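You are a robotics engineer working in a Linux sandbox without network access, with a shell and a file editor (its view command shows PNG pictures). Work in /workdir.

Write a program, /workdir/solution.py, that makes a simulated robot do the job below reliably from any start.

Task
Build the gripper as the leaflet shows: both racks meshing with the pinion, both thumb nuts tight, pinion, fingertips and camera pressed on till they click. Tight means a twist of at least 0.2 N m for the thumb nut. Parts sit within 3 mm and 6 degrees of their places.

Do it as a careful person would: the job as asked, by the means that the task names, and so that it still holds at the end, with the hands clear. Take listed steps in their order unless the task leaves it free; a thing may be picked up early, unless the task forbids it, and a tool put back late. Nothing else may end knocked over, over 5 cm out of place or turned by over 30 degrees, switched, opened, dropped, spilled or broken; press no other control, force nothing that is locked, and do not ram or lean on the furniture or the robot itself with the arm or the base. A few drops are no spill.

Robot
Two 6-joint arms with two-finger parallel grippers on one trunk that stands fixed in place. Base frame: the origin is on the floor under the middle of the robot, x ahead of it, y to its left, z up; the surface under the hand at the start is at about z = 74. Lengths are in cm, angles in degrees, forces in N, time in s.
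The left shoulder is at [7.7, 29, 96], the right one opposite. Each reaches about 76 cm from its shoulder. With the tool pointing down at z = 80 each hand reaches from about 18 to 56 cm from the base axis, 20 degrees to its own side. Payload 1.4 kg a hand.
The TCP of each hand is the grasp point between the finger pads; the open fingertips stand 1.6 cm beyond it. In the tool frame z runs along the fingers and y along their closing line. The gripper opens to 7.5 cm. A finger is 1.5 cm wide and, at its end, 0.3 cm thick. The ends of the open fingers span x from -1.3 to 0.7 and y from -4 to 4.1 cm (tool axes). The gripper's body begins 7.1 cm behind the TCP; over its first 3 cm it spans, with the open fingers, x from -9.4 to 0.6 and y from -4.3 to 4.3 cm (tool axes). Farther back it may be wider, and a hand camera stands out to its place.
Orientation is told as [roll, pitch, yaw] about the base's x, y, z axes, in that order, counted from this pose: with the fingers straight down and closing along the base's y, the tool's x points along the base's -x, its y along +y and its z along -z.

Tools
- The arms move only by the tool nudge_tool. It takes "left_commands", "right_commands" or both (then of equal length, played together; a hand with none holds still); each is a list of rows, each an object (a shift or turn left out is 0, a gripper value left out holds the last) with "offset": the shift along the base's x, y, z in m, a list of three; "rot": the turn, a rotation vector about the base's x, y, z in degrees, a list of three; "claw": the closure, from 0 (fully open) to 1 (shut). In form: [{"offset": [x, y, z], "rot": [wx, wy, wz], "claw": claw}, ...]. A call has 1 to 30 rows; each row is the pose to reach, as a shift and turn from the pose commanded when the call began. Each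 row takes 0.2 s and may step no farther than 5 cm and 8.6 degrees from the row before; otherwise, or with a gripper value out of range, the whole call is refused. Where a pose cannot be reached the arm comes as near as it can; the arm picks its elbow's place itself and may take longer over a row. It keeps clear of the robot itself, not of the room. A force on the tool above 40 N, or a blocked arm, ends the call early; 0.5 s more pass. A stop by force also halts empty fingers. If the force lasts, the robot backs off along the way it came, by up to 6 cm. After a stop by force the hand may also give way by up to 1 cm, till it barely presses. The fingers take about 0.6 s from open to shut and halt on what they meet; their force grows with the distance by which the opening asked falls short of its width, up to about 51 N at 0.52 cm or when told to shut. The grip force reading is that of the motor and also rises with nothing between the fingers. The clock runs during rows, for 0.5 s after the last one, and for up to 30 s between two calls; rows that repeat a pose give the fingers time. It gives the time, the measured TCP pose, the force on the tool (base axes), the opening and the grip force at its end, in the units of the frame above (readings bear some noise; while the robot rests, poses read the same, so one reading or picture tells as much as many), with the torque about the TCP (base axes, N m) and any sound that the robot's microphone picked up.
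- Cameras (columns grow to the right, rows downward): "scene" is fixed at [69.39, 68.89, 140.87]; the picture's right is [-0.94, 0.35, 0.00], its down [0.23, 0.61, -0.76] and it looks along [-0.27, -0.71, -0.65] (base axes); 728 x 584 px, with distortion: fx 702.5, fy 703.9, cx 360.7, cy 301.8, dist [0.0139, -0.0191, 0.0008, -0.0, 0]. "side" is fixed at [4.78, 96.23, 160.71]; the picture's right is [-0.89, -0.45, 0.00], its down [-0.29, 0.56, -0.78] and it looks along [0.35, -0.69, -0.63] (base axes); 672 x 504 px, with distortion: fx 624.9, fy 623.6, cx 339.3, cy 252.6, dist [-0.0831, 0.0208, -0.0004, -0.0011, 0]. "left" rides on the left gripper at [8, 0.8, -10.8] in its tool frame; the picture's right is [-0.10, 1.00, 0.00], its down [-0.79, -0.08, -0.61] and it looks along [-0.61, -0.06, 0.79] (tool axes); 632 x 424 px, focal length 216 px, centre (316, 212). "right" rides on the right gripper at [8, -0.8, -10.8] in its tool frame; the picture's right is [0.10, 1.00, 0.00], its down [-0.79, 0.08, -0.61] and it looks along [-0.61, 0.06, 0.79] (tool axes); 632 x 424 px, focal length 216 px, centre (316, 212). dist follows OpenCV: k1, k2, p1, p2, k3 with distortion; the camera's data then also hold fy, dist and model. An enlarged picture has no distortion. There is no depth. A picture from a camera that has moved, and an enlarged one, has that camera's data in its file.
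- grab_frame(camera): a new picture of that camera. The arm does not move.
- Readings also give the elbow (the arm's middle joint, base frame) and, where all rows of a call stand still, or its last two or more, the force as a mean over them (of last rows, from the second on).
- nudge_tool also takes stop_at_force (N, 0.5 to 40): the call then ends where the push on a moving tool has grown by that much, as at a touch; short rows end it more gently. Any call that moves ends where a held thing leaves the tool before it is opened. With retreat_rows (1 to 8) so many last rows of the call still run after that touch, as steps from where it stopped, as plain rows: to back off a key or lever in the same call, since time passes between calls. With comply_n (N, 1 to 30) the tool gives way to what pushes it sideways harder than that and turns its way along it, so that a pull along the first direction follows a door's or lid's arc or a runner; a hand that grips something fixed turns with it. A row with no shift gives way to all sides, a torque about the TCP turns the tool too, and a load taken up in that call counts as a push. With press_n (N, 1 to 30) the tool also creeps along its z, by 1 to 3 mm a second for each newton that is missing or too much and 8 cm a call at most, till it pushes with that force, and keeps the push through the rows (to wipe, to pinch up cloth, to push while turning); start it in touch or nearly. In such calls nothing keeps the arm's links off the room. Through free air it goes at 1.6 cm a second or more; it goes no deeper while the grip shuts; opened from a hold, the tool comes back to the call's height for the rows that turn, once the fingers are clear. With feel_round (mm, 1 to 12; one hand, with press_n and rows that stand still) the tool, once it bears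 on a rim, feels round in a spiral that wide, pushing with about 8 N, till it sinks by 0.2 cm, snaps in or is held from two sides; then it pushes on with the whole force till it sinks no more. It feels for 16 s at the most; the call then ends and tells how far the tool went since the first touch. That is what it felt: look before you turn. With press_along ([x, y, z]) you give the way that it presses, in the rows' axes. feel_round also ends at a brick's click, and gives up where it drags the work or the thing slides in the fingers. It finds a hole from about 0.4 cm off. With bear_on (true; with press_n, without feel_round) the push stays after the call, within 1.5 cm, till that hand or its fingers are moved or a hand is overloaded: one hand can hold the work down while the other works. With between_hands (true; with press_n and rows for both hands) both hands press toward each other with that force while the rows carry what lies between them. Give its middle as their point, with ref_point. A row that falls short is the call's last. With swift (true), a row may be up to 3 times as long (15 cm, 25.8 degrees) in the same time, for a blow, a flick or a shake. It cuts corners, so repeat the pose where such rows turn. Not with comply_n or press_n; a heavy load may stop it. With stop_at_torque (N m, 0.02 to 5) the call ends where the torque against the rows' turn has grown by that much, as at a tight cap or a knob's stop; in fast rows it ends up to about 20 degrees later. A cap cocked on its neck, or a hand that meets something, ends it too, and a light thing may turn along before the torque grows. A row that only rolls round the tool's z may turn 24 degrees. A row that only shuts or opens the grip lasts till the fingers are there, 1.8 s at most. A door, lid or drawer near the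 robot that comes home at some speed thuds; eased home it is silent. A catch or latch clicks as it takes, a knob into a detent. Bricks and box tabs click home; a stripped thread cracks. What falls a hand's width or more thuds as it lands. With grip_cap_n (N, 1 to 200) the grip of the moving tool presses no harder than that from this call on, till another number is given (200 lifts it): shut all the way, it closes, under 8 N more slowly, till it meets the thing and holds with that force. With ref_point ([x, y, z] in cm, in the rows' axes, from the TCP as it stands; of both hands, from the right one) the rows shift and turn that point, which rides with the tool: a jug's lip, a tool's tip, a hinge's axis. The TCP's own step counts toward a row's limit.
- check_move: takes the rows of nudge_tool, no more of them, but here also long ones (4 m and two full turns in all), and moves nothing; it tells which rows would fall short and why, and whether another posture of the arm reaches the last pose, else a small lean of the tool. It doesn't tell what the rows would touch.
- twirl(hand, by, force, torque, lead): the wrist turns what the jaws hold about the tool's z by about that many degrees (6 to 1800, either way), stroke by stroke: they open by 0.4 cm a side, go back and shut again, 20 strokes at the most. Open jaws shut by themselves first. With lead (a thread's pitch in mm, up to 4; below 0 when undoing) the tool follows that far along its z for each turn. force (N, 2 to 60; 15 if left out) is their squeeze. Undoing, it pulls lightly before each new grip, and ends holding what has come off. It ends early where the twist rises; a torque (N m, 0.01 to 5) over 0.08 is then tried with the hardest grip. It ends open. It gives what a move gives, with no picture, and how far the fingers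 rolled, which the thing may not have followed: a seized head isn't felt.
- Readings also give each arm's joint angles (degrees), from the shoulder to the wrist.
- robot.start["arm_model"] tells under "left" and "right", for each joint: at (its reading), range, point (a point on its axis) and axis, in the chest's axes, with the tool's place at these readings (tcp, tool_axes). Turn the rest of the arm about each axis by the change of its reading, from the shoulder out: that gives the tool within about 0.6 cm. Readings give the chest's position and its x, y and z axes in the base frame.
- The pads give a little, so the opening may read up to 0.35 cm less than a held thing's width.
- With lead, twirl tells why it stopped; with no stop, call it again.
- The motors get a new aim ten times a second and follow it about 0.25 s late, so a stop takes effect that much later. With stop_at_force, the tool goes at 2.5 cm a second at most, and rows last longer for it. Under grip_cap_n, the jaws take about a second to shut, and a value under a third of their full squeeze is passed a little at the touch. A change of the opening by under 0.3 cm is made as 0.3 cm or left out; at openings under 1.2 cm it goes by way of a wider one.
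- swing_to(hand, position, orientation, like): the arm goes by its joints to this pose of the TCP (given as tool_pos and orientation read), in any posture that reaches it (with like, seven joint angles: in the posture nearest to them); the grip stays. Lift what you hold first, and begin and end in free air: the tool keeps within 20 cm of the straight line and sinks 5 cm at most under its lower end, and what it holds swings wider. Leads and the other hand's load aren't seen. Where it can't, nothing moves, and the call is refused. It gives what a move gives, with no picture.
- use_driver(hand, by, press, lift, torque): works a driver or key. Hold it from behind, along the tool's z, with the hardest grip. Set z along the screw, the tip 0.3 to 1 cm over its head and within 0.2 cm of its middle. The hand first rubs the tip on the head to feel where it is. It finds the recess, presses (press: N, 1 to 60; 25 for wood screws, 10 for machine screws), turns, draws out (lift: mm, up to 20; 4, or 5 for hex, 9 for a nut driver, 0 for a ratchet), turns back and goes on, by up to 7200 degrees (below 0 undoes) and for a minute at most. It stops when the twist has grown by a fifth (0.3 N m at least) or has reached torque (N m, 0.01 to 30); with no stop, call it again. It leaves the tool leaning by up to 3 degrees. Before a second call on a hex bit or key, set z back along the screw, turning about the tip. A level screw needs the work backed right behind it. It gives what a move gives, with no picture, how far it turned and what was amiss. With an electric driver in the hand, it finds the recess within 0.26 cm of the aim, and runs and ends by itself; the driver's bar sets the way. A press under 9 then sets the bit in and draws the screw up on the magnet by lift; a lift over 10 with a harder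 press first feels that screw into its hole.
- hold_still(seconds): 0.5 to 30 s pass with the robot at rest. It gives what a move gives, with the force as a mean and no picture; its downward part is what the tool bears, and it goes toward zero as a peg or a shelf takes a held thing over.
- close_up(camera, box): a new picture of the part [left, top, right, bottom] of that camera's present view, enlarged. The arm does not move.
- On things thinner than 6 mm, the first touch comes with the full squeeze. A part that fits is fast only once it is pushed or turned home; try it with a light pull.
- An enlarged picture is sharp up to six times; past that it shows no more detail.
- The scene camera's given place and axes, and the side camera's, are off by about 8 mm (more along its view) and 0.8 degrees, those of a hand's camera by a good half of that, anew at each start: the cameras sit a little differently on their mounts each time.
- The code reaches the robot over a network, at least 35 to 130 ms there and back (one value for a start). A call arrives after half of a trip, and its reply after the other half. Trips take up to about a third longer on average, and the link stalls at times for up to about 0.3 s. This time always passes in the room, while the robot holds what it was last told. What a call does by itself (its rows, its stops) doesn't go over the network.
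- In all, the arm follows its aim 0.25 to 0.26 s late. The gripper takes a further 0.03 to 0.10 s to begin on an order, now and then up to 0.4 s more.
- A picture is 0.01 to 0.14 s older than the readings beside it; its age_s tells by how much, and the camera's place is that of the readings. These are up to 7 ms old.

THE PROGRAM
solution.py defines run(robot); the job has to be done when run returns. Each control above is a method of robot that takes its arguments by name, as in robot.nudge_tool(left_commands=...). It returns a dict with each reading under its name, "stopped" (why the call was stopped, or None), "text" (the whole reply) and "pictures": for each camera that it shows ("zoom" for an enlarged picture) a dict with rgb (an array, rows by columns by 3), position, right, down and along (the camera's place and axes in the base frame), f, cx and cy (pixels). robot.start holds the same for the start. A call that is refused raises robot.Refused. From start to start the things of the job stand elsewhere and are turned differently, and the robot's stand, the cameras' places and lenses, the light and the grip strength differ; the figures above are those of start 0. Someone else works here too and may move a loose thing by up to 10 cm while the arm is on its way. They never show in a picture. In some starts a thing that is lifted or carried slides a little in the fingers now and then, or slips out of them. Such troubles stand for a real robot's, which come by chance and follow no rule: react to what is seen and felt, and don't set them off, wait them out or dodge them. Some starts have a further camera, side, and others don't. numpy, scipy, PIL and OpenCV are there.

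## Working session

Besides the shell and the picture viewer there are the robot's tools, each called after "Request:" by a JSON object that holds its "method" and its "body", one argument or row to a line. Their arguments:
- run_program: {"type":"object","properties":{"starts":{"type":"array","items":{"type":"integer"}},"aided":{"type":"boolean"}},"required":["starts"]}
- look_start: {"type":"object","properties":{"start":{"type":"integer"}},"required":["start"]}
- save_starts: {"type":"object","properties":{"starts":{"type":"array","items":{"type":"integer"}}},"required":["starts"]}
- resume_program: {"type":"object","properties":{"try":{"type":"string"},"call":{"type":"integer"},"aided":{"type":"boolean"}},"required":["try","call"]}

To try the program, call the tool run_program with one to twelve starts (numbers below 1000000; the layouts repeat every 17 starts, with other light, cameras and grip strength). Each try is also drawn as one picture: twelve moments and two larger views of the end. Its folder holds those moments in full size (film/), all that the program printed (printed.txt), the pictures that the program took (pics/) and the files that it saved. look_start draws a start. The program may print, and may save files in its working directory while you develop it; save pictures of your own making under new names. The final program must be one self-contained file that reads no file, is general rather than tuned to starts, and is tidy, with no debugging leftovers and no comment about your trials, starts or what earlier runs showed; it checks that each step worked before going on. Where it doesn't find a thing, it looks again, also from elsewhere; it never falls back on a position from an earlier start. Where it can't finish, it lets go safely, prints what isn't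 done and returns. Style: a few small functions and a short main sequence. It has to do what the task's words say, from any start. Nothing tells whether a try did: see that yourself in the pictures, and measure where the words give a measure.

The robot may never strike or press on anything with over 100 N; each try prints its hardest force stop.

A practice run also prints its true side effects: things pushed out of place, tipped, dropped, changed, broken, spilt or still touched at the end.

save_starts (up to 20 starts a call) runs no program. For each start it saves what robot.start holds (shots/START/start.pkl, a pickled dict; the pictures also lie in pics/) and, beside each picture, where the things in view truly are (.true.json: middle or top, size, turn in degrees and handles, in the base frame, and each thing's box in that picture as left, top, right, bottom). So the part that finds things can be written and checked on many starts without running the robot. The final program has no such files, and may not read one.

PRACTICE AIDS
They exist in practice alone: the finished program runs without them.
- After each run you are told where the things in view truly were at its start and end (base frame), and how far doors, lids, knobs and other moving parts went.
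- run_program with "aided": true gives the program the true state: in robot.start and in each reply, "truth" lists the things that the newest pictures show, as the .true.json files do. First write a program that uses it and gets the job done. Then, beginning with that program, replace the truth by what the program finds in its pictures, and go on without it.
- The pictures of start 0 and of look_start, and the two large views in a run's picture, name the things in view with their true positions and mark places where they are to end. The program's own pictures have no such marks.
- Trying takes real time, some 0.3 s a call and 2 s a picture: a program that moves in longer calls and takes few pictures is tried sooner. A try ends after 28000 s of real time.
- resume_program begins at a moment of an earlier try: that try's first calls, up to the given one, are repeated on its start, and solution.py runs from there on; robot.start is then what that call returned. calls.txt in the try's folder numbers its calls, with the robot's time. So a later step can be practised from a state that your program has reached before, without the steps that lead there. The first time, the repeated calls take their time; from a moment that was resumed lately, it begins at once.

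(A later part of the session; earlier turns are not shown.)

```bash
cd /workdir && cat src/a_geo.py
```

```text
"""Builds the gripper of the leaflet from the parts that lie on the table.

The hand cameras fit edge models of the parts, first to find them, then to line the held part up
with its seat. Lengths are in cm and angles in radians; poses are 4 x 4 matrices.
"""
from collections import Counter
from itertools import product

import cv2
import numpy as np
from scipy.optimize import least_squares
from scipy.spatial import ConvexHull
from scipy.spatial.distance import cdist
from scipy.spatial.transform import Rotation

X, Y, Z = np.eye(3)
DEG = np.pi / 180
TABLE = 74.0


class Trouble(Exception):
    """A step did not work out."""


# ---------------------------------------------------------------- poses

def unit(v):
    return v / (np.linalg.norm(v, axis=-1, keepdims=True) + 1e-12)


def pose(at=(0, 0, 0), turn=(0, 0, 0)):
    """The pose with this position and rotation vector (or rotation matrix)."""
    turn = np.asarray(turn, float)
    T = np.eye(4)
    T[:3, :3] = turn if turn.ndim == 2 else cv2.Rodrigues(turn)[0]
    T[:3, 3] = at
    return T


def spin(degrees, axis=Z):
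    return pose(turn=degrees * DEG * axis)


def inv(T):
    return pose(-T[:3, :3].T @ T[:3, 3], T[:3, :3].T)


def apply(T, points):
    return points @ T[:3, :3].T + T[:3, 3]


def rotvec(R):
    return Rotation.from_matrix(R[:3, :3]).as_rotvec()


def change(A, B):
    """Shift and turn from pose A to pose B, in A's axes."""
    D = inv(A) @ B
    return np.r_[D[:3, 3], rotvec(D)]


def error(A, B):
    """Shift and turn from pose A to pose B, in the base axes."""
    return np.r_[B[:3, 3] - A[:3, 3], rotvec(B[:3, :3] @ A[:3, :3].T)]


def raised(T, height):
    return pose(height * Z) @ T


def level(T):
    """The pose turned by the least angle that brings its steepest axis upright."""
    k = np.abs(T[2, :3]).argmax()
    axis = T[:3, k] * np.sign(T[2, k])
    return pose(T[:3, 3], spin(np.arccos(min(axis[2], 1)) / DEG, unit(np.cross(axis, Z)))[:3, :3] @ T[:3, :3])


def turned(axis, angle, v):
    """Vectors v turned about one axis, each by its own angle."""
    c, s = np.cos(angle)[..., None], np.sin(angle)[..., None]
    return v * c + np.cross(axis, v) * s + axis * (v @ axis)[..., None] * (1 - c)


def angle_about(axis, a, b):
    return np.arctan2(np.cross(a, b) @ axis, (a * b).sum(-1) - (a @ axis) * (b @ axis))


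# ---------------------------------------------------------------- shapes of the parts

def rect(x0, x1, y0, y1):
    return np.array([[x0, y0], [x1, y0], [x1, y1], [x0, y1]], float)


def ring(r, n, x=0, y=0):
    a = np.arange(n) * 2 * np.pi / n
    return np.c_[x + r * np.cos(a), y + r * np.sin(a)]


class Shape:
    """A thing as convex solids and as points along its edges.

    A row of `points` holds the centre of the edge's rounding, the edge's direction, the normals of
    its two faces, the rounding's radius, and whether the edge shows only as an outline.
    """

    def __init__(self, step=0.08):
        self.step, self.points, self.solids, self.planes = step, np.zeros((0, 14)), [], []

    def edge(self, a, b, n1, n2, round_=0, outline=False):
        a, b, n1, n2 = (np.array(v, float) for v in (a, b, n1, n2))
        length = np.linalg.norm(b - a)
        spare = 0 if outline else min(round_ + 0.03, length / 4)
        n = max(1, round((length - 2 * spare) / self.step))
        along = spare + (length - 2 * spare) * (np.arange(n)[:, None] + 0.5) / n
        centres = a + unit(b - a) * along - round_ * (n1 + n2) / (1 + n1 @ n2)
        rest = np.tile(np.r_[unit(b - a), n1, n2, round_, outline], (n, 1))
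        self.points = np.vstack([self.points, np.c_[centres, rest]])
        return self

    def rim(self, corners, z, up=1, side=1, round_=0, closed=True):
        """A level polygon of edges; `up` -1 on an underside, `side` -1 round a hole."""
        for a, b in zip(corners if closed else corners[:-1], np.roll(corners, -1, 0)):
            self.edge([*a, z], [*b, z], up * Z, side * unit(np.cross([*(b - a), 0], Z)), round_)
        return self

    def circle(self, r, z, x=0, y=0, up=1, side=1, round_=0):
        n = max(16, round(2 * np.pi * r / self.step))
        out, top = np.c_[ring(1, n), np.zeros(n)], np.tile(up * Z, (n, 1))
        centres = [x, y, z] + out * r - round_ * (top + side * out)
        rows = np.c_[centres, np.cross(Z, out), top, side * out, np.full(n, round_), np.zeros(n)]
        self.points = np.vstack([self.points, rows])
        return self

    def uprights(self, corners, z0, z1, round_=0, outline=False):
        normals = unit(np.cross(np.c_[np.roll(corners, -1, 0) - corners, np.zeros(len(corners))], Z))
        for p, n1, n2 in zip(corners, np.roll(normals, 1, 0), normals):
            self.edge([*p, z0], [*p, z1], n1, n2, round_, outline)
        return self

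    def prism(self, corners, z0, z1):
        return self.hull([[*p, z] for z in (z0, z1) for p in corners])

    def box(self, x0, x1, y0, y1, z0, z1, round_=0, foot=False):
        corners = rect(x0, x1, y0, y1)
        self.rim(corners, z1, round_=round_).uprights(corners, z0, z1, round_)
        cut = 0.6 * round_ * (round_ > 0.07)
        self.hull([[x - dx * np.sign(x - corners[:, 0].mean()), y - dy * np.sign(y - corners[:, 1].mean()), z]
                   for x, y in corners for dx, dy, z in ((0, cut, z0), (cut, 0, z0), (0, cut, z1 - cut), (cut, 0, z1 - cut), (cut, cut, z1))])
        return self.rim(corners, z0, -1, round_=round_) if foot else self

    def rod(self, r, z0, z1, x=0):
        return self.uprights(rect(x - r, x + r, -r, r), z0, z1, r, True).prism(ring(r, 12, x), z0, z1)

    def hull(self, vertices):
        self.solids.append(np.array(vertices, float))
        self.planes.append(np.unique(ConvexHull(vertices).equations.round(5), axis=0))
        self.vertices = np.vstack(self.solids)
        self.middle = (self.vertices.min(0) + self.vertices.max(0)) / 2
        self.radius = np.linalg.norm(self.vertices - self.middle, axis=1).max()
        return self

    def distance(self, points):
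        """Roughly how far outside the shape these points lie."""
        return np.min([(points @ planes[:, :3].T + planes[:, 3]).max(-1) for planes in self.planes], 0)


def body_shape():
    s = Shape(0.12).box(-6.6, 6.6, -2.9, 2.9, 0, 3.14)
    s.rim(rect(-1.06, 3.06, -1.05, 1.05), 3.14, side=-1).rim(rect(-3.65, 4.42, -2.41, -1.34), 3.14, side=-1)
    s.rim(np.array([[3.65, 2.41], [-4.42, 2.41], [-4.42, 1.34], [3.2, 1.34]]), 3.14, side=-1, closed=False)
    for x in (-5.2, 5.2):
        s.rod(0.295, 3.14, 7.4, x).circle(0.2, 7.5, x)
    return s.box(-1.39, 1.39, -4.8, -2.8, 0, 1.72).box(-0.59, 0.59, -4.2, -3.66, 1.72, 2.82, 0.03)


def servo_shape():
    s = Shape().box(-1, 3, -1, 1, 0, 3.75, 0.06, True).box(-1.7, 3.7, -0.9, 0.9, 2.8, 3.05, 0.03, True)
    for x, y in product((-1.4, 3.41), (-0.5, 0.5)):
        s.circle(0.205, 3.05, x, y)
    return s.rod(0.66, 3.75, 3.9).circle(0.66, 3.9).rod(0.29, 3.9, 4.33).circle(0.22, 4.4)


def pinion_shape():
    s = Shape(0.06)
    for k, side in product(range(16), (1, -1)):
        flank = np.array([[1.02, -0.158 * side, 0], [1.35, -0.054 * side, 0]])[::side]
        s.rim(apply(spin(22.5 * k), flank)[:, :2], 1.0, closed=False)
    return s.prism(ring(1.35, 16), 0, 1.0).rod(0.38, 1.0, 1.7).circle(0.285, 1.79)


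def bearing_shape():
    s = Shape(0.06).rod(1.1, 0.04, 0.64).circle(1.1, 0.64).circle(1.1, 0.04, up=-1)
    return s.circle(0.922, 0.68).circle(0.568, 0.68)


def rack_shape():
    s = Shape().box(-3.2, 3.2, -0.486, 0.486, 0, 2.69, 0.04, True)
    s.box(1.22, 2.36, -0.405, 0.405, 2.6, 4.81, 0.06)
    for x, side in product(-3.007 + 0.4712 * np.arange(11), (1, -1)):
        s.rim(np.array([[x + 0.16 * side, 0.486], [x + 0.042 * side, 0.83]])[::side], 2.69, closed=False)
    return s.prism(rect(-3.15, 1.85, 0.4, 0.8), 1.83, 2.69)


def spacer_shape():
    s = Shape(0.05).rod(0.7, 0, 2.3).circle(0.7, 2.3, round_=0.03).circle(0.7, 0, up=-1, round_=0.03)
    return s.circle(0.33, 2.24, side=-1).circle(0.33, 0.06, up=-1, side=-1)


def cover_shape():
    s = Shape(0.12).box(-6.6, 6.6, -2.9, 2.9, 0, 0.65, foot=True).circle(1.18, 0.65, side=-1)
    for k in (1, -1):
        s.circle(0.36, 0.65, k * 5.2, side=-1).rim(k * rect(-3.85, -0.55, 1.37, 2.35), 0.65, side=-1)
    return s


def nut_shape():
    s = Shape(0.06).rod(1.25, 0.49, 1.2).circle(1.25, 1.2).circle(1.25, 0.49, up=-1)
    return s.circle(1.15, 1.3).circle(0.32, 1.3, side=-1).prism(ring(0.8, 12), 0, 1.3)


def finger_shape():
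    s = Shape().box(-0.95, 0.95, -0.75, 2.76, 0, 1.6, 0.02, True)
    s.rim(rect(-0.635, 0.635, -0.435, 0.435), 1.6, side=-1)
    return s.box(-0.645, 0.645, 0.99, 2.76, 1.5, 3.97, 0.06).box(-0.4, 0.4, 1.085, 2.66, 3.9, 6.0, 0.06)


def tip_shape():
    sleeve = rect(-0.745, 0.745, -1.145, 1.145)
    s = Shape(0.05).rim(sleeve, 0, -1).uprights(sleeve, 0, 2.05).prism(sleeve, 0, 2.05)
    s.rim(sleeve[:2], 2.04, closed=False).rim(sleeve[2:], 2.04, closed=False).rim(rect(-0.43, 0.43, -0.83, 0.83), 0, -1, -1)
    return s.box(-0.745, 0.745, -1.145, 1.145, 2.11, 2.5, 0.17)


def camera_shape():
    sleeve = rect(-1.105, 1.105, -0.8, 0.8)
    s = Shape(0.06).rim(sleeve, 0, -1).uprights(sleeve, 0, 1.15).prism(sleeve, 0, 1.15)
    s.rim(rect(-0.63, 0.63, -0.33, 0.33), 0, -1, -1).box(-1.1, 1.1, -0.795, 0.795, 1.15, 2.6, 0.08)
    return s.rod(0.585, 2.6, 3.17).circle(0.585, 3.21, round_=0.04)


def jaws_shape(gap):
    """The robot's two fingers in the tool frame."""
    s = Shape(0.1)
    for k in (1, -1):
        def line(xs, thickness=(0, 0, 0)):
            return [np.array([x, k * (gap / 2 + t), z]) for x, t, z in zip(xs, thickness, (1.53, -1.19, -4.3))]
        front, back = line((0.61, 0.66, 0.66)), line((-0.59, -2.57, -4.33))
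        outer = line((0.66, 0.64, 0.64), (0.26, 0.76, 2.03))
        for i in (0, 1):
            s.edge(*back[i:i + 2], -k * Y, [-0.8, 0, 0.6]).edge(*front[i:i + 2], -k * Y, X, outline=True)
            s.edge(*outer[i:i + 2], X, unit(np.array([-0.1, k, 0.4])))
            s.hull(front[i:i + 2] + outer[i:i + 2] + back[i:i + 2] + [back[i] + k * 0.25 * Y, back[i + 1] + k * 0.5 * Y])
        s.edge(front[0], back[0], -k * Y, Z).edge(front[0], outer[0], X, Z)
        s.prism(rect(-9.4, 0.7, *sorted((k * gap / 2, k * (gap / 2 + 2.6)))), -7.1, -4.3)
    return s.prism(rect(-9.4, 1.0, -6, 6), -10, -6.4)


SHAPES = dict(body=body_shape(), servo=servo_shape(), pinion=pinion_shape(), bearing=bearing_shape(),
              rack=rack_shape(), spacer=spacer_shape(), cover=cover_shape(), nut=nut_shape(),
              finger=finger_shape(), tip=tip_shape(), camera=camera_shape())
STANDS = dict(bearing=(1.2, Shape().rod(1.7, -1.2, -0.75).rod(0.6, -0.75, 0).rod(0.35, 0, 0.5)),
              cover=(1.4, Shape().box(-5.4, 5.4, -3.6, 3.6, -1.4, -0.9).box(-4, -2.8, -3.5, 3.5, -0.9, 0)
                     .box(2.8, 4, -3.5, 3.5, -0.9, 0)))
```

```bash
cd /workdir && cat src/b_vis.py
```

```text
# ---------------------------------------------------------------- fitting shapes to pictures

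class Picture:
    """A camera's picture, with the camera's pose in the base frame."""

    def __init__(self, data, camera=None):
        self.rgb = data["rgb"]
        self.f, self.centre = data["f"], np.array([data["cx"], data["cy"]]) - 0.5
        self.size = np.array(self.rgb.shape[1::-1])
        axes = Rotation.from_matrix(np.array([data["right"], data["down"], data["along"]]).T)
        self.camera = pose(data["position"], axes.as_matrix()) if camera is None else camera
        self.smooth = cv2.GaussianBlur(self.rgb.astype(np.float32), (0, 0), 0.8)
        self.blockers, self.maps = [], {}

    def pixels(self, points):
        local = apply(inv(self.camera), points)
        return local[..., :2] / np.maximum(local[..., 2:], 0.1) * self.f + self.centre

    def on_plane(self, uv, z):
        """Where the rays through these pixels meet the level plane at height z."""
        uv = np.asarray(uv, float)
        rays = np.concatenate([(uv - self.centre) / self.f, np.ones_like(uv[..., :1])], -1) @ self.camera[:3, :3].T
        return self.camera[:3, 3] + rays * (z - self.camera[2, 3]) / np.minimum(rays[..., 2:], -1e-3)

    def hides(self, points, blockers):
        """Which points lie behind one of the (shape, pose, margin) blockers."""
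        hidden = np.zeros(len(points), bool)
        for shape, T, margin in blockers:
            start = apply(inv(T), points)
            ray = apply(inv(T), self.camera[:3, 3]) - start
            for planes in shape.planes:
                rate = planes[:, :3] @ ray.T
                t = (margin - planes[:, 3:] - planes[:, :3] @ start.T) / np.where(rate == 0, 1e-9, rate)
                hidden |= np.where(rate < 0, t, 0).max(0) < np.where(rate >= 0, t, 1).min(0)
        return hidden

    def edges(self, shape, T, blockers=(), every=1):
        """The shape's edge points that are in sight: in the base frame, as pixels, and their normals there."""
        E = shape.points[::every]
        centre, along, n1, n2 = E[:, :3], E[:, 3:6], E[:, 6:9], E[:, 9:12]
        view = unit(apply(inv(T), self.camera[:3, 3]) - centre)
        front1, front2 = (n1 * view).sum(1) > 0, (n2 * view).sum(1) > 0
        grazing = unit(np.cross(along, view))
        grazing *= np.sign((grazing * (n1 + n2)).sum(1))[:, None]
        points = apply(T, centre + E[:, 12:13] * np.where((front1 ^ front2)[:, None], grazing, unit(n1 + n2)))
        uv = self.pixels(points)
        seen = ((front1 ^ front2) | (front1 & front2 & (E[:, 13] == 0))) & ((uv > 3) & (uv < self.size - 4)).all(1)
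        seen[seen] = ~self.hides(points[seen], [(shape, T, -0.025), *self.blockers, *blockers])
        points, uv = points[seen], uv[seen]
        d = unit(self.pixels(points + 0.01 * along[seen] @ T[:3, :3].T) - uv)
        return points, uv, np.c_[d[:, 1], -d[:, 0]]

    def steps(self, uv, normals, reach):
        """How far along each normal the likeliest colour step lies, and how much it counts."""
        s = np.arange(-int(reach) - 3, int(reach) + 4.0)
        grid = uv[:, None] + s[:, None] * normals[:, None]
        across = np.c_[-normals[:, 1], normals[:, 0]][:, None]
        profile = sum(cv2.remap(self.smooth, (grid + k * across).astype(np.float32), None, cv2.INTER_LINEAR,
                                borderMode=cv2.BORDER_REPLICATE) for k in (-1.5, 0, 1.5)) / 3
        slope = np.linalg.norm(profile[:, 2:] - profile[:, :-2], axis=2) / 2
        slope *= np.sqrt(130 / (profile[:, 1:-1].mean((1, 2))[:, None] + 30))
        s, a, b, c = s[2:-2], slope[:, :-2], slope[:, 1:-1], slope[:, 2:]
        merit = np.where((b >= a) & (b > c) & (b > 1.5), b / (b + 6), 0) * np.exp(-0.5 * (s / (0.6 * reach)) ** 2)
        best = np.arange(len(uv)), merit.argmax(1)
        a, b, c = a[best], b[best], c[best]
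        fraction = np.clip(0.5 * (a - c) / np.minimum(a - 2 * b + c, -1e-6), -0.5, 0.5)
        return s[best[1]] + fraction, np.where(merit[best] > 0, b / (b + 6), 0)

    def fit(self, shapes, T, spread, reaches=(12, 8, 5, 3, 2, 2), blockers=(), prior=None, axes=None):
        """Refines the pose T of a rigid group of (shape, pose in the group); gives it with a score from 0 to 1.

        `spread` tells how far it may shift and turn from the prior, along the group's or the given axes.
        """
        prior = T if prior is None else prior
        frame = np.kron(np.eye(2), np.eye(3) if axes is None else axes[:3, :3].T @ T[:3, :3])
        stiffness = frame.T @ np.diag(1 / np.square(spread)) @ frame
        for reach in reaches:
            placed = [(shape, T @ at, 0.02) for shape, at in shapes]
            found = [self.edges(shape, at, [*blockers, *placed[:i], *placed[i + 1:]], 1 + (reach > 6))
                     for i, (shape, at, _) in enumerate(placed)]
            points, uv, normals = (np.vstack(column) for column in zip(*found))
            if len(points) < 12:
                return T, 0.0
            offset, weight = self.steps(uv, normals, reach)
            local = apply(inv(self.camera), points)
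            g = normals * self.f / local[:, 2:]
            g = np.c_[g, -(g * local[:, :2]).sum(1) / local[:, 2]] @ self.camera[:3, :3].T @ T[:3, :3]
            J, x = np.c_[g, np.cross(apply(inv(T), points), g)], np.zeros(6)
            for width in (reach, 0.6 * reach, 0.4 * reach):
                w = weight / (1 + ((offset - J @ x) / width) ** 2) ** 2 / (1 + 0.3 * reach) ** 2
                x = np.linalg.solve(J.T @ (J * w[:, None]) + stiffness, J.T @ (w * offset) + stiffness @ change(T, prior))
            T = T @ pose(x[:3], x[3:])
        return T, float(np.mean(weight * (np.abs(offset - J @ x) < 1.3)))

    def evidence(self, shape, T, blockers):
        """The length of the shape's edges that the picture bears out, less that of the others."""
        points, uv, normals = self.edges(shape, T, blockers)
        if len(points) < 12:
            return 0.0
        offset, weight = self.steps(uv, normals, 2)
        reach = 2.5 * shape.step
        crowd = (1 - cdist(uv, uv) * apply(inv(self.camera), points)[:, 2] / self.f / reach).clip(0).sum(1)
        return float(((weight * (np.abs(offset) < 1.3) - 0.25) / crowd).sum() * reach)

    def edge_maps(self, scale):
        """How strongly the shrunken picture shows an edge, for each of twelve directions."""
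        if scale not in self.maps:
            small = cv2.resize(self.smooth, None, fx=1 / scale, fy=1 / scale, interpolation=cv2.INTER_AREA)
            small = cv2.GaussianBlur(small, (0, 0), 0.6)
            gain = np.sqrt(130 / (small.mean(2, keepdims=True) + 30))
            gx, gy = (cv2.Sobel(small, -1, k, 1 - k, scale=1 / 8) * gain for k in (1, 0))
            maps = []
            for c, s in ring(1, 24)[:12]:
                g = np.linalg.norm(gx * c + gy * s, axis=2) - 1.5 * np.linalg.norm(gy * c - gx * s, axis=2)
                maps.append(cv2.GaussianBlur((g.clip(0) / (g.clip(0) + 6)).astype(np.float32), (0, 0), 0.8))
            self.maps[scale] = np.array(maps)
        return self.maps[scale]

    def slide(self, shapes, T, reach, blockers=(), level_=False):
        """Shifts the group across the view (or along the table) by up to `reach` to where its edges match best."""
        placed = [(shape, T @ at, 0.02) for shape, at in shapes]
        found = [self.edges(shape, at, [*blockers, *placed[:i], *placed[i + 1:]], 2)
                 for i, (shape, at, _) in enumerate(placed)]
        points, uv, normals = (np.vstack(column) for column in zip(*found))
        if len(points) < 8:
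            return T, 0.0
        depth = apply(inv(self.camera), points)[:, 2].mean()
        scale = int(np.clip(np.ptp(uv, axis=0).max() / 45, 2, 6))
        r = int(reach * self.f / depth / scale) + 1
        maps = np.pad(self.edge_maps(scale), ((0, 0), (r + 1, r + 1), (r + 1, r + 1)))
        k = np.round(np.arctan2(normals[:, 1], normals[:, 0]) * 12 / np.pi).astype(int) % 12
        u, v = np.round((uv + 0.5) / scale + 0.5).astype(int).T
        match = np.lib.stride_tricks.sliding_window_view(maps, (2 * r + 1, 2 * r + 1), (1, 2))[k, v, u].mean(0)
        moved = (np.array(np.unravel_index(match.argmax(), match.shape))[::-1] - r) * scale
        middle = points.mean(0)
        if level_:
            shift = self.on_plane(self.pixels(middle) + moved, middle[2]) - middle
        else:
            shift = self.camera[:3, :2] @ moved * depth / self.f
        return pose(shift) @ T, float(match.max())

    def silhouette(self, placed, scale=1):
        """Which pixels of the shrunken picture these (shape, pose, ...) cover."""
        mask = np.zeros(self.size[::-1] // scale, np.uint8)
        for shape, T, *_ in placed:
            for solid in shape.solids:
                corners = (self.pixels(apply(T, solid)) + 0.5) / scale - 0.5
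                cv2.fillConvexPoly(mask, cv2.convexHull((corners.clip(-5000, 5000) * 8).astype(np.int32)), 1, shift=3)
        return mask

    def hues(self):
        """How much green there is against red and against blue."""
        logs = np.log(cv2.GaussianBlur(self.smooth, (0, 0), 0.5 + self.f / 1000) + 4)
        return logs[..., 1] - logs[..., 0], logs[..., 1] - logs[..., 2]

    def mat(self):
        """Which pixels show the green mat."""
        if "mat" not in self.maps:
            against_red, against_blue = self.hues()
            green = self.maps["mat"] = (against_red > 0.13) & (against_blue > 0.04)
            if green.mean() > 0.02:
                bright = self.smooth[..., 1] > 0.22 * np.median(self.smooth[green, 1])
                green &= bright & (against_red > 0.42 * np.median(against_red[green]))
        return self.maps["mat"].astype(np.uint8)

    def on_grid(self, mask, points):
        """The mask's values where these points show in it; 0 outside the picture."""
        return cv2.remap(mask.astype(np.float32), self.pixels(points).clip(-9, 9999).astype(np.float32), None, cv2.INTER_LINEAR)

    def cut_out(self, shapes, T, standing, reach):
        """Shifts the shapes along the table by up to `reach`, to where they cover best what stands out from it."""
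        scale = self.size[0] // standing.shape[1]
        mask = self.silhouette([(shape, T) for shape in shapes], scale)
        band = cv2.dilate(mask, np.ones((7, 7), np.uint8)) - mask
        x, y, w, h = cv2.boundingRect(band)
        if mask.sum() < 10 or band.sum() < 10:
            return T, 0.0
        middle = apply(T, shapes[0].middle)
        r = int(reach * self.f / apply(inv(self.camera), middle)[2] / scale) + 1
        pattern = (mask / mask.sum() - band / band.sum())[y:y + h, x:x + w].astype(np.float32)
        match = cv2.matchTemplate(np.pad(standing, r)[y:y + h + 2 * r, x:x + w + 2 * r], pattern, cv2.TM_CCORR)
        _, best, _, at = cv2.minMaxLoc(match)
        return pose(self.on_plane(self.pixels(middle) + scale * (np.array(at) - r), middle[2]) - middle) @ T, best / 2


def alone(name):
    return [(SHAPES[name], np.eye(4))]
```

```bash
cd /workdir && cat src/c_arm.py
```

```text
# ---------------------------------------------------------------- the arms

JOINTS = [0, 1, 3, 4, 5, 6]
DOWN = spin(180, Y)
FRICTION = np.array([0.3, 1.2, 0.7, 0.6, 0.72, 0.65]) * DEG
LEAST_STEP = np.array([0.25, 0.65, 0.35, 0.45, 0.22, 0.3]) * DEG
KICK, KICK_YIELD = np.array([0.5, 2.8, 1.2, 1.05, 0.7, 0.7]) * DEG, np.array([0.35, 0.5, 0.35, 0.4, 0.33, 0.33])
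STIFFNESS = np.array([80, 80, 80, 40, 10, 10]) * 100.0
LOWEST = np.array([-90, -90, 20, -90, 15, -180]) * DEG
OPEN = 7.5


def tool_pose(at, yaw=0, lean=0):
    """Fingers down at this point; the hand then leans toward its camera's side by `lean` degrees."""
    return pose(at) @ spin(yaw) @ spin(-lean, Y) @ DOWN


class Arm:
    """One arm with its hand and camera. Joint angles are the motors' readings; poses are true ones."""

    def __init__(self, robot, side):
        self.robot, self.side = robot, side
        model, chest = robot.start["arm_model"][side], np.round(robot.start["chest position"], 1)
        self.home, self.limits = np.radians(model["at"])[JOINTS], np.radians(model["range"])[JOINTS]
        self.pivots, self.axes = np.array(model["point"])[JOINTS] + chest, unit(np.array(model["axis"])[JOINTS])
        self.home_tool = pose(model["tcp"] + chest, Rotation.from_matrix(np.array(model["tool_axes"]).T).as_matrix())
        self.bias, self.sounds, self.held, self.adrift = np.zeros(6), "", None, False
        self.read(robot.start)
        self.lens = Picture(robot.start["pictures"][side])
        self.mount = inv(self.chain(self.q)[0]) @ self.lens.camera
        self.aim, self.opening = self.chain(self.q)[0], OPEN

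    def chain(self, q):
        """The tool's pose and its Jacobian for these angles of the links."""
        T, axes, pivots = np.eye(4), [], []
        for axis, pivot, angle in zip(self.axes, self.pivots, q - self.home):
            axes.append(T[:3, :3] @ axis)
            pivots.append(apply(T, pivot))
            R = cv2.Rodrigues(axis * angle)[0]
            T = T @ pose(pivot - R @ pivot, R)
        T = T @ self.home_tool
        return T, np.c_[np.cross(axes, T[:3, 3] - pivots), axes].T

    def tool(self, q=None):
        return self.chain((self.q if q is None else q) + self.bias)[0]

    def jacobian(self):
        return self.chain(self.q + self.bias)[1]

    def angles(self, T):
        """Joint angles for a stack of tool poses, in closed form; nan where the arm is too short."""
        (a0, n, _, _, a4, a5), (p0, p1, p2, p3, p4, p5) = self.axes, self.pivots
        wrist0 = p4 + a4 * ((p5 - p4) @ a4)
        R = T[..., :3, :3] @ self.home_tool[:3, :3].T
        wrist = R @ (wrist0 - self.home_tool[:3, 3]) + T[..., :3, 3]
        d0 = angle_about(a0, wrist0 - p0, wrist - p0)
        roll_axis = turned(a0, -d0, R @ a5)
        yaw_axis = unit(np.cross(n, roll_axis)) * np.sign(np.cross(n, a5) @ a4)
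        pitch = angle_about(n, a4, yaw_axis)
        d4 = angle_about(a4, a5, turned(n, -pitch, roll_axis))
        d5 = -angle_about(a5, a4, (turned(a0, d0, yaw_axis)[..., None, :] @ R)[..., 0, :])
        reach = p0 + turned(a0, -d0, wrist - p0) - turned(n, pitch, wrist0 - p3) - p1
        upper, fore = p2 - p1, p3 - p2
        cosine = ((reach ** 2).sum(-1) - upper @ upper - fore @ fore) / 2 / np.sqrt((upper @ upper) * (fore @ fore))
        d2 = np.arccos(np.where(np.abs(cosine) < 1, cosine, np.nan)) - angle_about(n, upper, fore)
        d1 = angle_about(n, upper + turned(n, d2, fore), reach)
        q = self.home + np.stack([d0, d1, d2, pitch - d1 - d2, d4, d5], -1) - self.bias
        return (q + np.pi) % (2 * np.pi) - np.pi

    def room(self, q):
        """The least angle that the joints have left before their ends, in degrees."""
        low = np.maximum(self.limits[:, 0], LOWEST)
        return np.nan_to_num(np.minimum(q - low, self.limits[:, 1] - q).min(-1) / DEG, nan=-99)

    def solve(self, T):
        q = self.angles(T)
        if self.room(q) < -3:
            raise Trouble(f"the {self.side} arm cannot reach")
        F, J = self.chain(q + self.bias)
        return (q + np.linalg.solve(J, error(F, T))).clip(*(self.limits + [0.3 * DEG, -0.3 * DEG]).T)

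    def lifted(self, q, height):
        """A posture near q with the tool at least this high, as far as the arm's length allows."""
        goal, weights = self.tool(q), np.array([1, 1, 3, 6, 6, 6])
        if goal[2, 3] > height - 0.1:
            return q
        goal[2, 3] = height
        for _ in range(6):
            T, J = self.chain(q + self.bias)
            q = q + np.linalg.lstsq(np.vstack([J * weights[:, None], 6 * np.eye(6)]),
                                    np.r_[error(T, goal) * weights, np.zeros(6)], rcond=None)[0]
            q = q.clip(np.maximum(self.limits[:, 0] + DEG, LOWEST), self.limits[:, 1] - DEG)
        return q

    def read(self, reply):
        """Takes the readings over; the tool's pose makes the coarsely given joint angles finer."""
        q = np.radians(reply[self.side + "_joint angles"])[JOINTS]
        turn = Rotation.from_euler("xyz", reply[self.side + "_orientation"], degrees=True).as_matrix()
        self.reading = pose(reply[self.side + "_tool_pos"], turn) @ DOWN
        F, J = self.chain(q)
        weights = np.array([0.1, 0.1, 0.1, 1, 1, 1])
        self.q = q + np.linalg.lstsq(np.vstack([J * weights[:, None], np.eye(6)]),
                                     np.r_[error(F, self.reading) * weights, np.zeros(6)], rcond=None)[0]
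        self.gap, self.reply = reply[self.side + "_finger_gap"], reply
        self.sounds += str(reply.get("heard", ""))

    def rows(self, path, pace=1.0):
        """The motors' aims along a path of joint angles, with as many in between as the step limits ask."""
        aims, last = [], self.aim
        for q in path:
            step = error(last, self.chain(q)[0])
            n = int(max(np.linalg.norm(step[:3]) / 4.5, np.linalg.norm(step[3:]) / (8 * DEG)) / pace) + 1
            aims += [pose(last[:3, 3] + step[:3] * k / n, pose(turn=step[3:] * k / n)[:3, :3] @ last[:3, :3])
                     for k in range(1, n + 1)]
            last = aims[-1]
        return aims

    def commands(self, aims):
        steps = [error(self.aim, aim) for aim in aims]
        return {self.side + "_commands": [dict(offset=(s[:3] / 100).tolist(), rot=(s[3:] / DEG).tolist(),
                                               claw=float(np.clip(1 - self.opening / OPEN, 0, 1))) for s in steps]}

    def play(self, path, pace=1.0, **options):
        aims = self.rows(path, pace)
        for k in range(0, len(aims), 30):
            reply = self.robot.nudge_tool(**self.commands(aims[k:k + 30]), **options)
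            self.aim = aims[k:k + 30][-1]
            self.read(reply)
            if reply["stopped"] or "out of reach" in reply["text"]:
                self.aim = self.reading
                if "now the measured one" not in reply["text"]:
                    self.anchor()
                raise Trouble(f"the {self.side} arm was stopped: {reply['stopped'] or 'out of reach'}")

    def rest(self):
        """Takes the strain off the joints."""
        self.play([self.q])

    def anchor(self):
        """Makes the motors' aim known again, in free air."""
        angles = Rotation.from_matrix((self.reading @ DOWN)[:3, :3]).as_euler("xyz", degrees=True)
        self.aim = self.reading
        try:
            self.read(self.robot.swing_to(hand=self.side, position=self.aim[:3, 3].tolist(), orientation=angles.tolist()))
            self.adrift = False
        except self.robot.Refused:
            self.adrift = True

    def open_to(self, gap, **options):
        self.opening = min(gap, OPEN)
        self.play([self.q] * 2, **options)

    def follow(self, path, pace=1.0, **options):
        """Goes along a path of joint angles, leading each joint by the lag that its friction causes."""
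        path = np.array([self.q, *path])
        moves = np.diff(path, axis=0)
        total = np.abs(moves).sum(0)
        lead = FRICTION * np.clip(moves / (np.abs(moves).max(0) * 0.15 + 1e-9), -1, 1) * np.clip(total / (0.3 * DEG), 0, 1)
        self.play([path[0] + lead[0], *(path[1:] + lead), path[-1] + lead[-1], path[-1]], pace, **options)

    def round_about(self, start, point, degrees, step, sink=0.0):
        """The joints' path that turns the hand from pose `start` about the upright line through a point."""
        return [self.solve(pose(point - sink * s * Z) @ spin(degrees * s) @ pose(-point) @ start)
                for s in np.linspace(0, 1, int(abs(degrees) / step) + 2)]

    def line(self, T, step=1.5):
        """Moves the tool straight to T."""
        start = self.tool()
        way = error(start, T)
        n = int(max(np.linalg.norm(way[:3]) / step, np.linalg.norm(way[3:]) / (6 * DEG))) + 1
        self.follow([self.solve(pose(start[:3, 3] + way[:3] * k / n, pose(turn=way[3:] * k / n)[:3, :3] @ start[:3, :3]))
                     for k in range(1, n + 1)])

    def settle(self, T, tolerance=(0.15, 0.15, 0.12)):
        """Works off what friction has left of the way to T, with the outer joints alone as it gets less."""
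        for tries in range(5):
            miss = error(self.tool(), T)
            if np.all(np.abs(miss[:3]) < tolerance) and np.linalg.norm(miss[3:]) < 1.5 * DEG:
                return
            weights = np.array([1, 1, 1, 8, 8, 8])
            J, free = self.jacobian() * weights[:, None], np.ones(6, bool)
            while free.any():
                step = np.zeros(6)
                step[free] = np.linalg.lstsq(J[:, free], miss * weights, rcond=None)[0]
                share = np.where(free, np.abs(step) / LEAST_STEP, 9)
                if share.min() > 0.75:
                    break
                free[share.argmin()] = False
            step = np.sign(step) * np.maximum(np.abs(step), LEAST_STEP) * free
            self.play([self.q + step + np.sign(step) * FRICTION] * 3 + [self.q + step])

    def pulse(self, step):
        """Turns joints by less than their friction lets them follow, with one short kick."""
        kick = np.sign(step) * (KICK + np.abs(step) / KICK_YIELD)
        self.play([self.q + np.where(np.abs(step) > 0.03 * DEG, kick, 0), self.q + step])

    def miss(self, part, target, round_):
        """What the shoulder (joint 1) and the wrist's joints lack to bring the held part to the target."""
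        at = self.tool() @ part
        J = self.jacobian()
        J[:3] += np.cross(J[3:].T, at[:3, 3] - self.tool()[:3, 3]).T
        rows, joints = ([0, 1, 2], [1, 3, 4]) if round_ else ([0, 1, 2, 5], [1, 3, 4, 5])
        step = np.zeros(6)
        step[joints] = np.linalg.solve(J[np.ix_(rows, joints)], error(at, target)[rows])
        return step, error(at, target) - J[:, 1] * step[1]

    def trim(self, part, target, round_, tolerance=0.035):
        """Sets the wrist so that the shoulder alone will bring the held part to the target."""
        for tries in range(12):
            step, miss = self.miss(part, target, round_)
            if np.abs(miss[:2]).max() < tolerance + 0.003 * tries and (round_ or abs(miss[5]) < 0.35 * DEG):
                break
            step[1] = 0
            self.pulse(step.clip(-0.8 * DEG, 0.8 * DEG))
        return tries

    def dip(self, depth):
        """Lowers the tool (or raises it) with the shoulder alone, so that the other joints stay stuck."""
        step = np.eye(6)[1] * -depth / self.jacobian()[2, 1]
        lead = np.sign(step) * FRICTION * 1.15
        self.play([self.q + lead + step * s for s in (0, 0.4, 0.7, 1, 1)] + [self.q + step])

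    def load(self, point, force):
        """By how much the motors have to lead the joints to push straight down on a point with this force."""
        J = self.jacobian()
        lead = -force * (J[2] + np.cross(J[3:].T, point - self.tool()[:3, 3])[:, 2]) / STIFFNESS
        return lead + FRICTION * np.clip(lead / FRICTION, -1, 1) * [0, 1, 0.5, 0, 0, 0]

    def press(self, point, force):
        lead = self.load(point, force)
        self.play([self.q + lead * s for s in (0.25, 0.5, 0.75, 1, 1, 1)])
        log("press", force, self.reply[self.side + "_wrist_force"], self.sounds)
        self.rest()

    def look(self, points=None, margin=0.5):
        """A picture of the hand camera: the whole view, or enlarged round these points."""
        self.lens.camera = self.tool() @ self.mount
        if points is None:
            data = self.robot.grab_frame(camera=self.side)["pictures"][self.side]
        else:
            uv, size = self.lens.pixels(points), self.lens.size
            depth = max(apply(inv(self.lens.camera), points)[:, 2].mean(), 5)
            half = size / 2 * np.clip(((np.ptp(uv, axis=0) + 2 * margin * self.lens.f / depth) / size).max(), 1 / 6, 0.99)
            middle = ((uv.min(0) + uv.max(0)) / 2).clip(half, size - half)
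            box = np.r_[middle - half, middle + half].round().astype(int).tolist()
            data = self.robot.close_up(camera=self.side, box=box)["pictures"]["zoom"]
        picture = Picture(data, self.lens.camera)
        picture.blockers = [(jaws_shape(self.gap), self.tool(), 0.04)]
        return picture

    def find_mount(self):
        """Finds from its view of the open fingers how the camera sits on the hand."""
        picture = self.look(apply(self.tool(), np.array([[0, -5.5, 1.5], [0, 5.5, 1.5], [0, -5.5, -3.5], [0, 5.5, -3.5]])), 1)
        picture.blockers, jaws = [], [(jaws_shape(self.gap), np.eye(4))]
        T = picture.slide(jaws, self.tool(), 1.3)[0]
        T, score = picture.fit(jaws, T, [0.5] * 3 + [0.007] * 3, (16, 12, 8, 5, 3, 2, 2), prior=self.tool())
        if score > 0.5:
            self.mount = inv(T) @ picture.camera
        return score > 0.5
```

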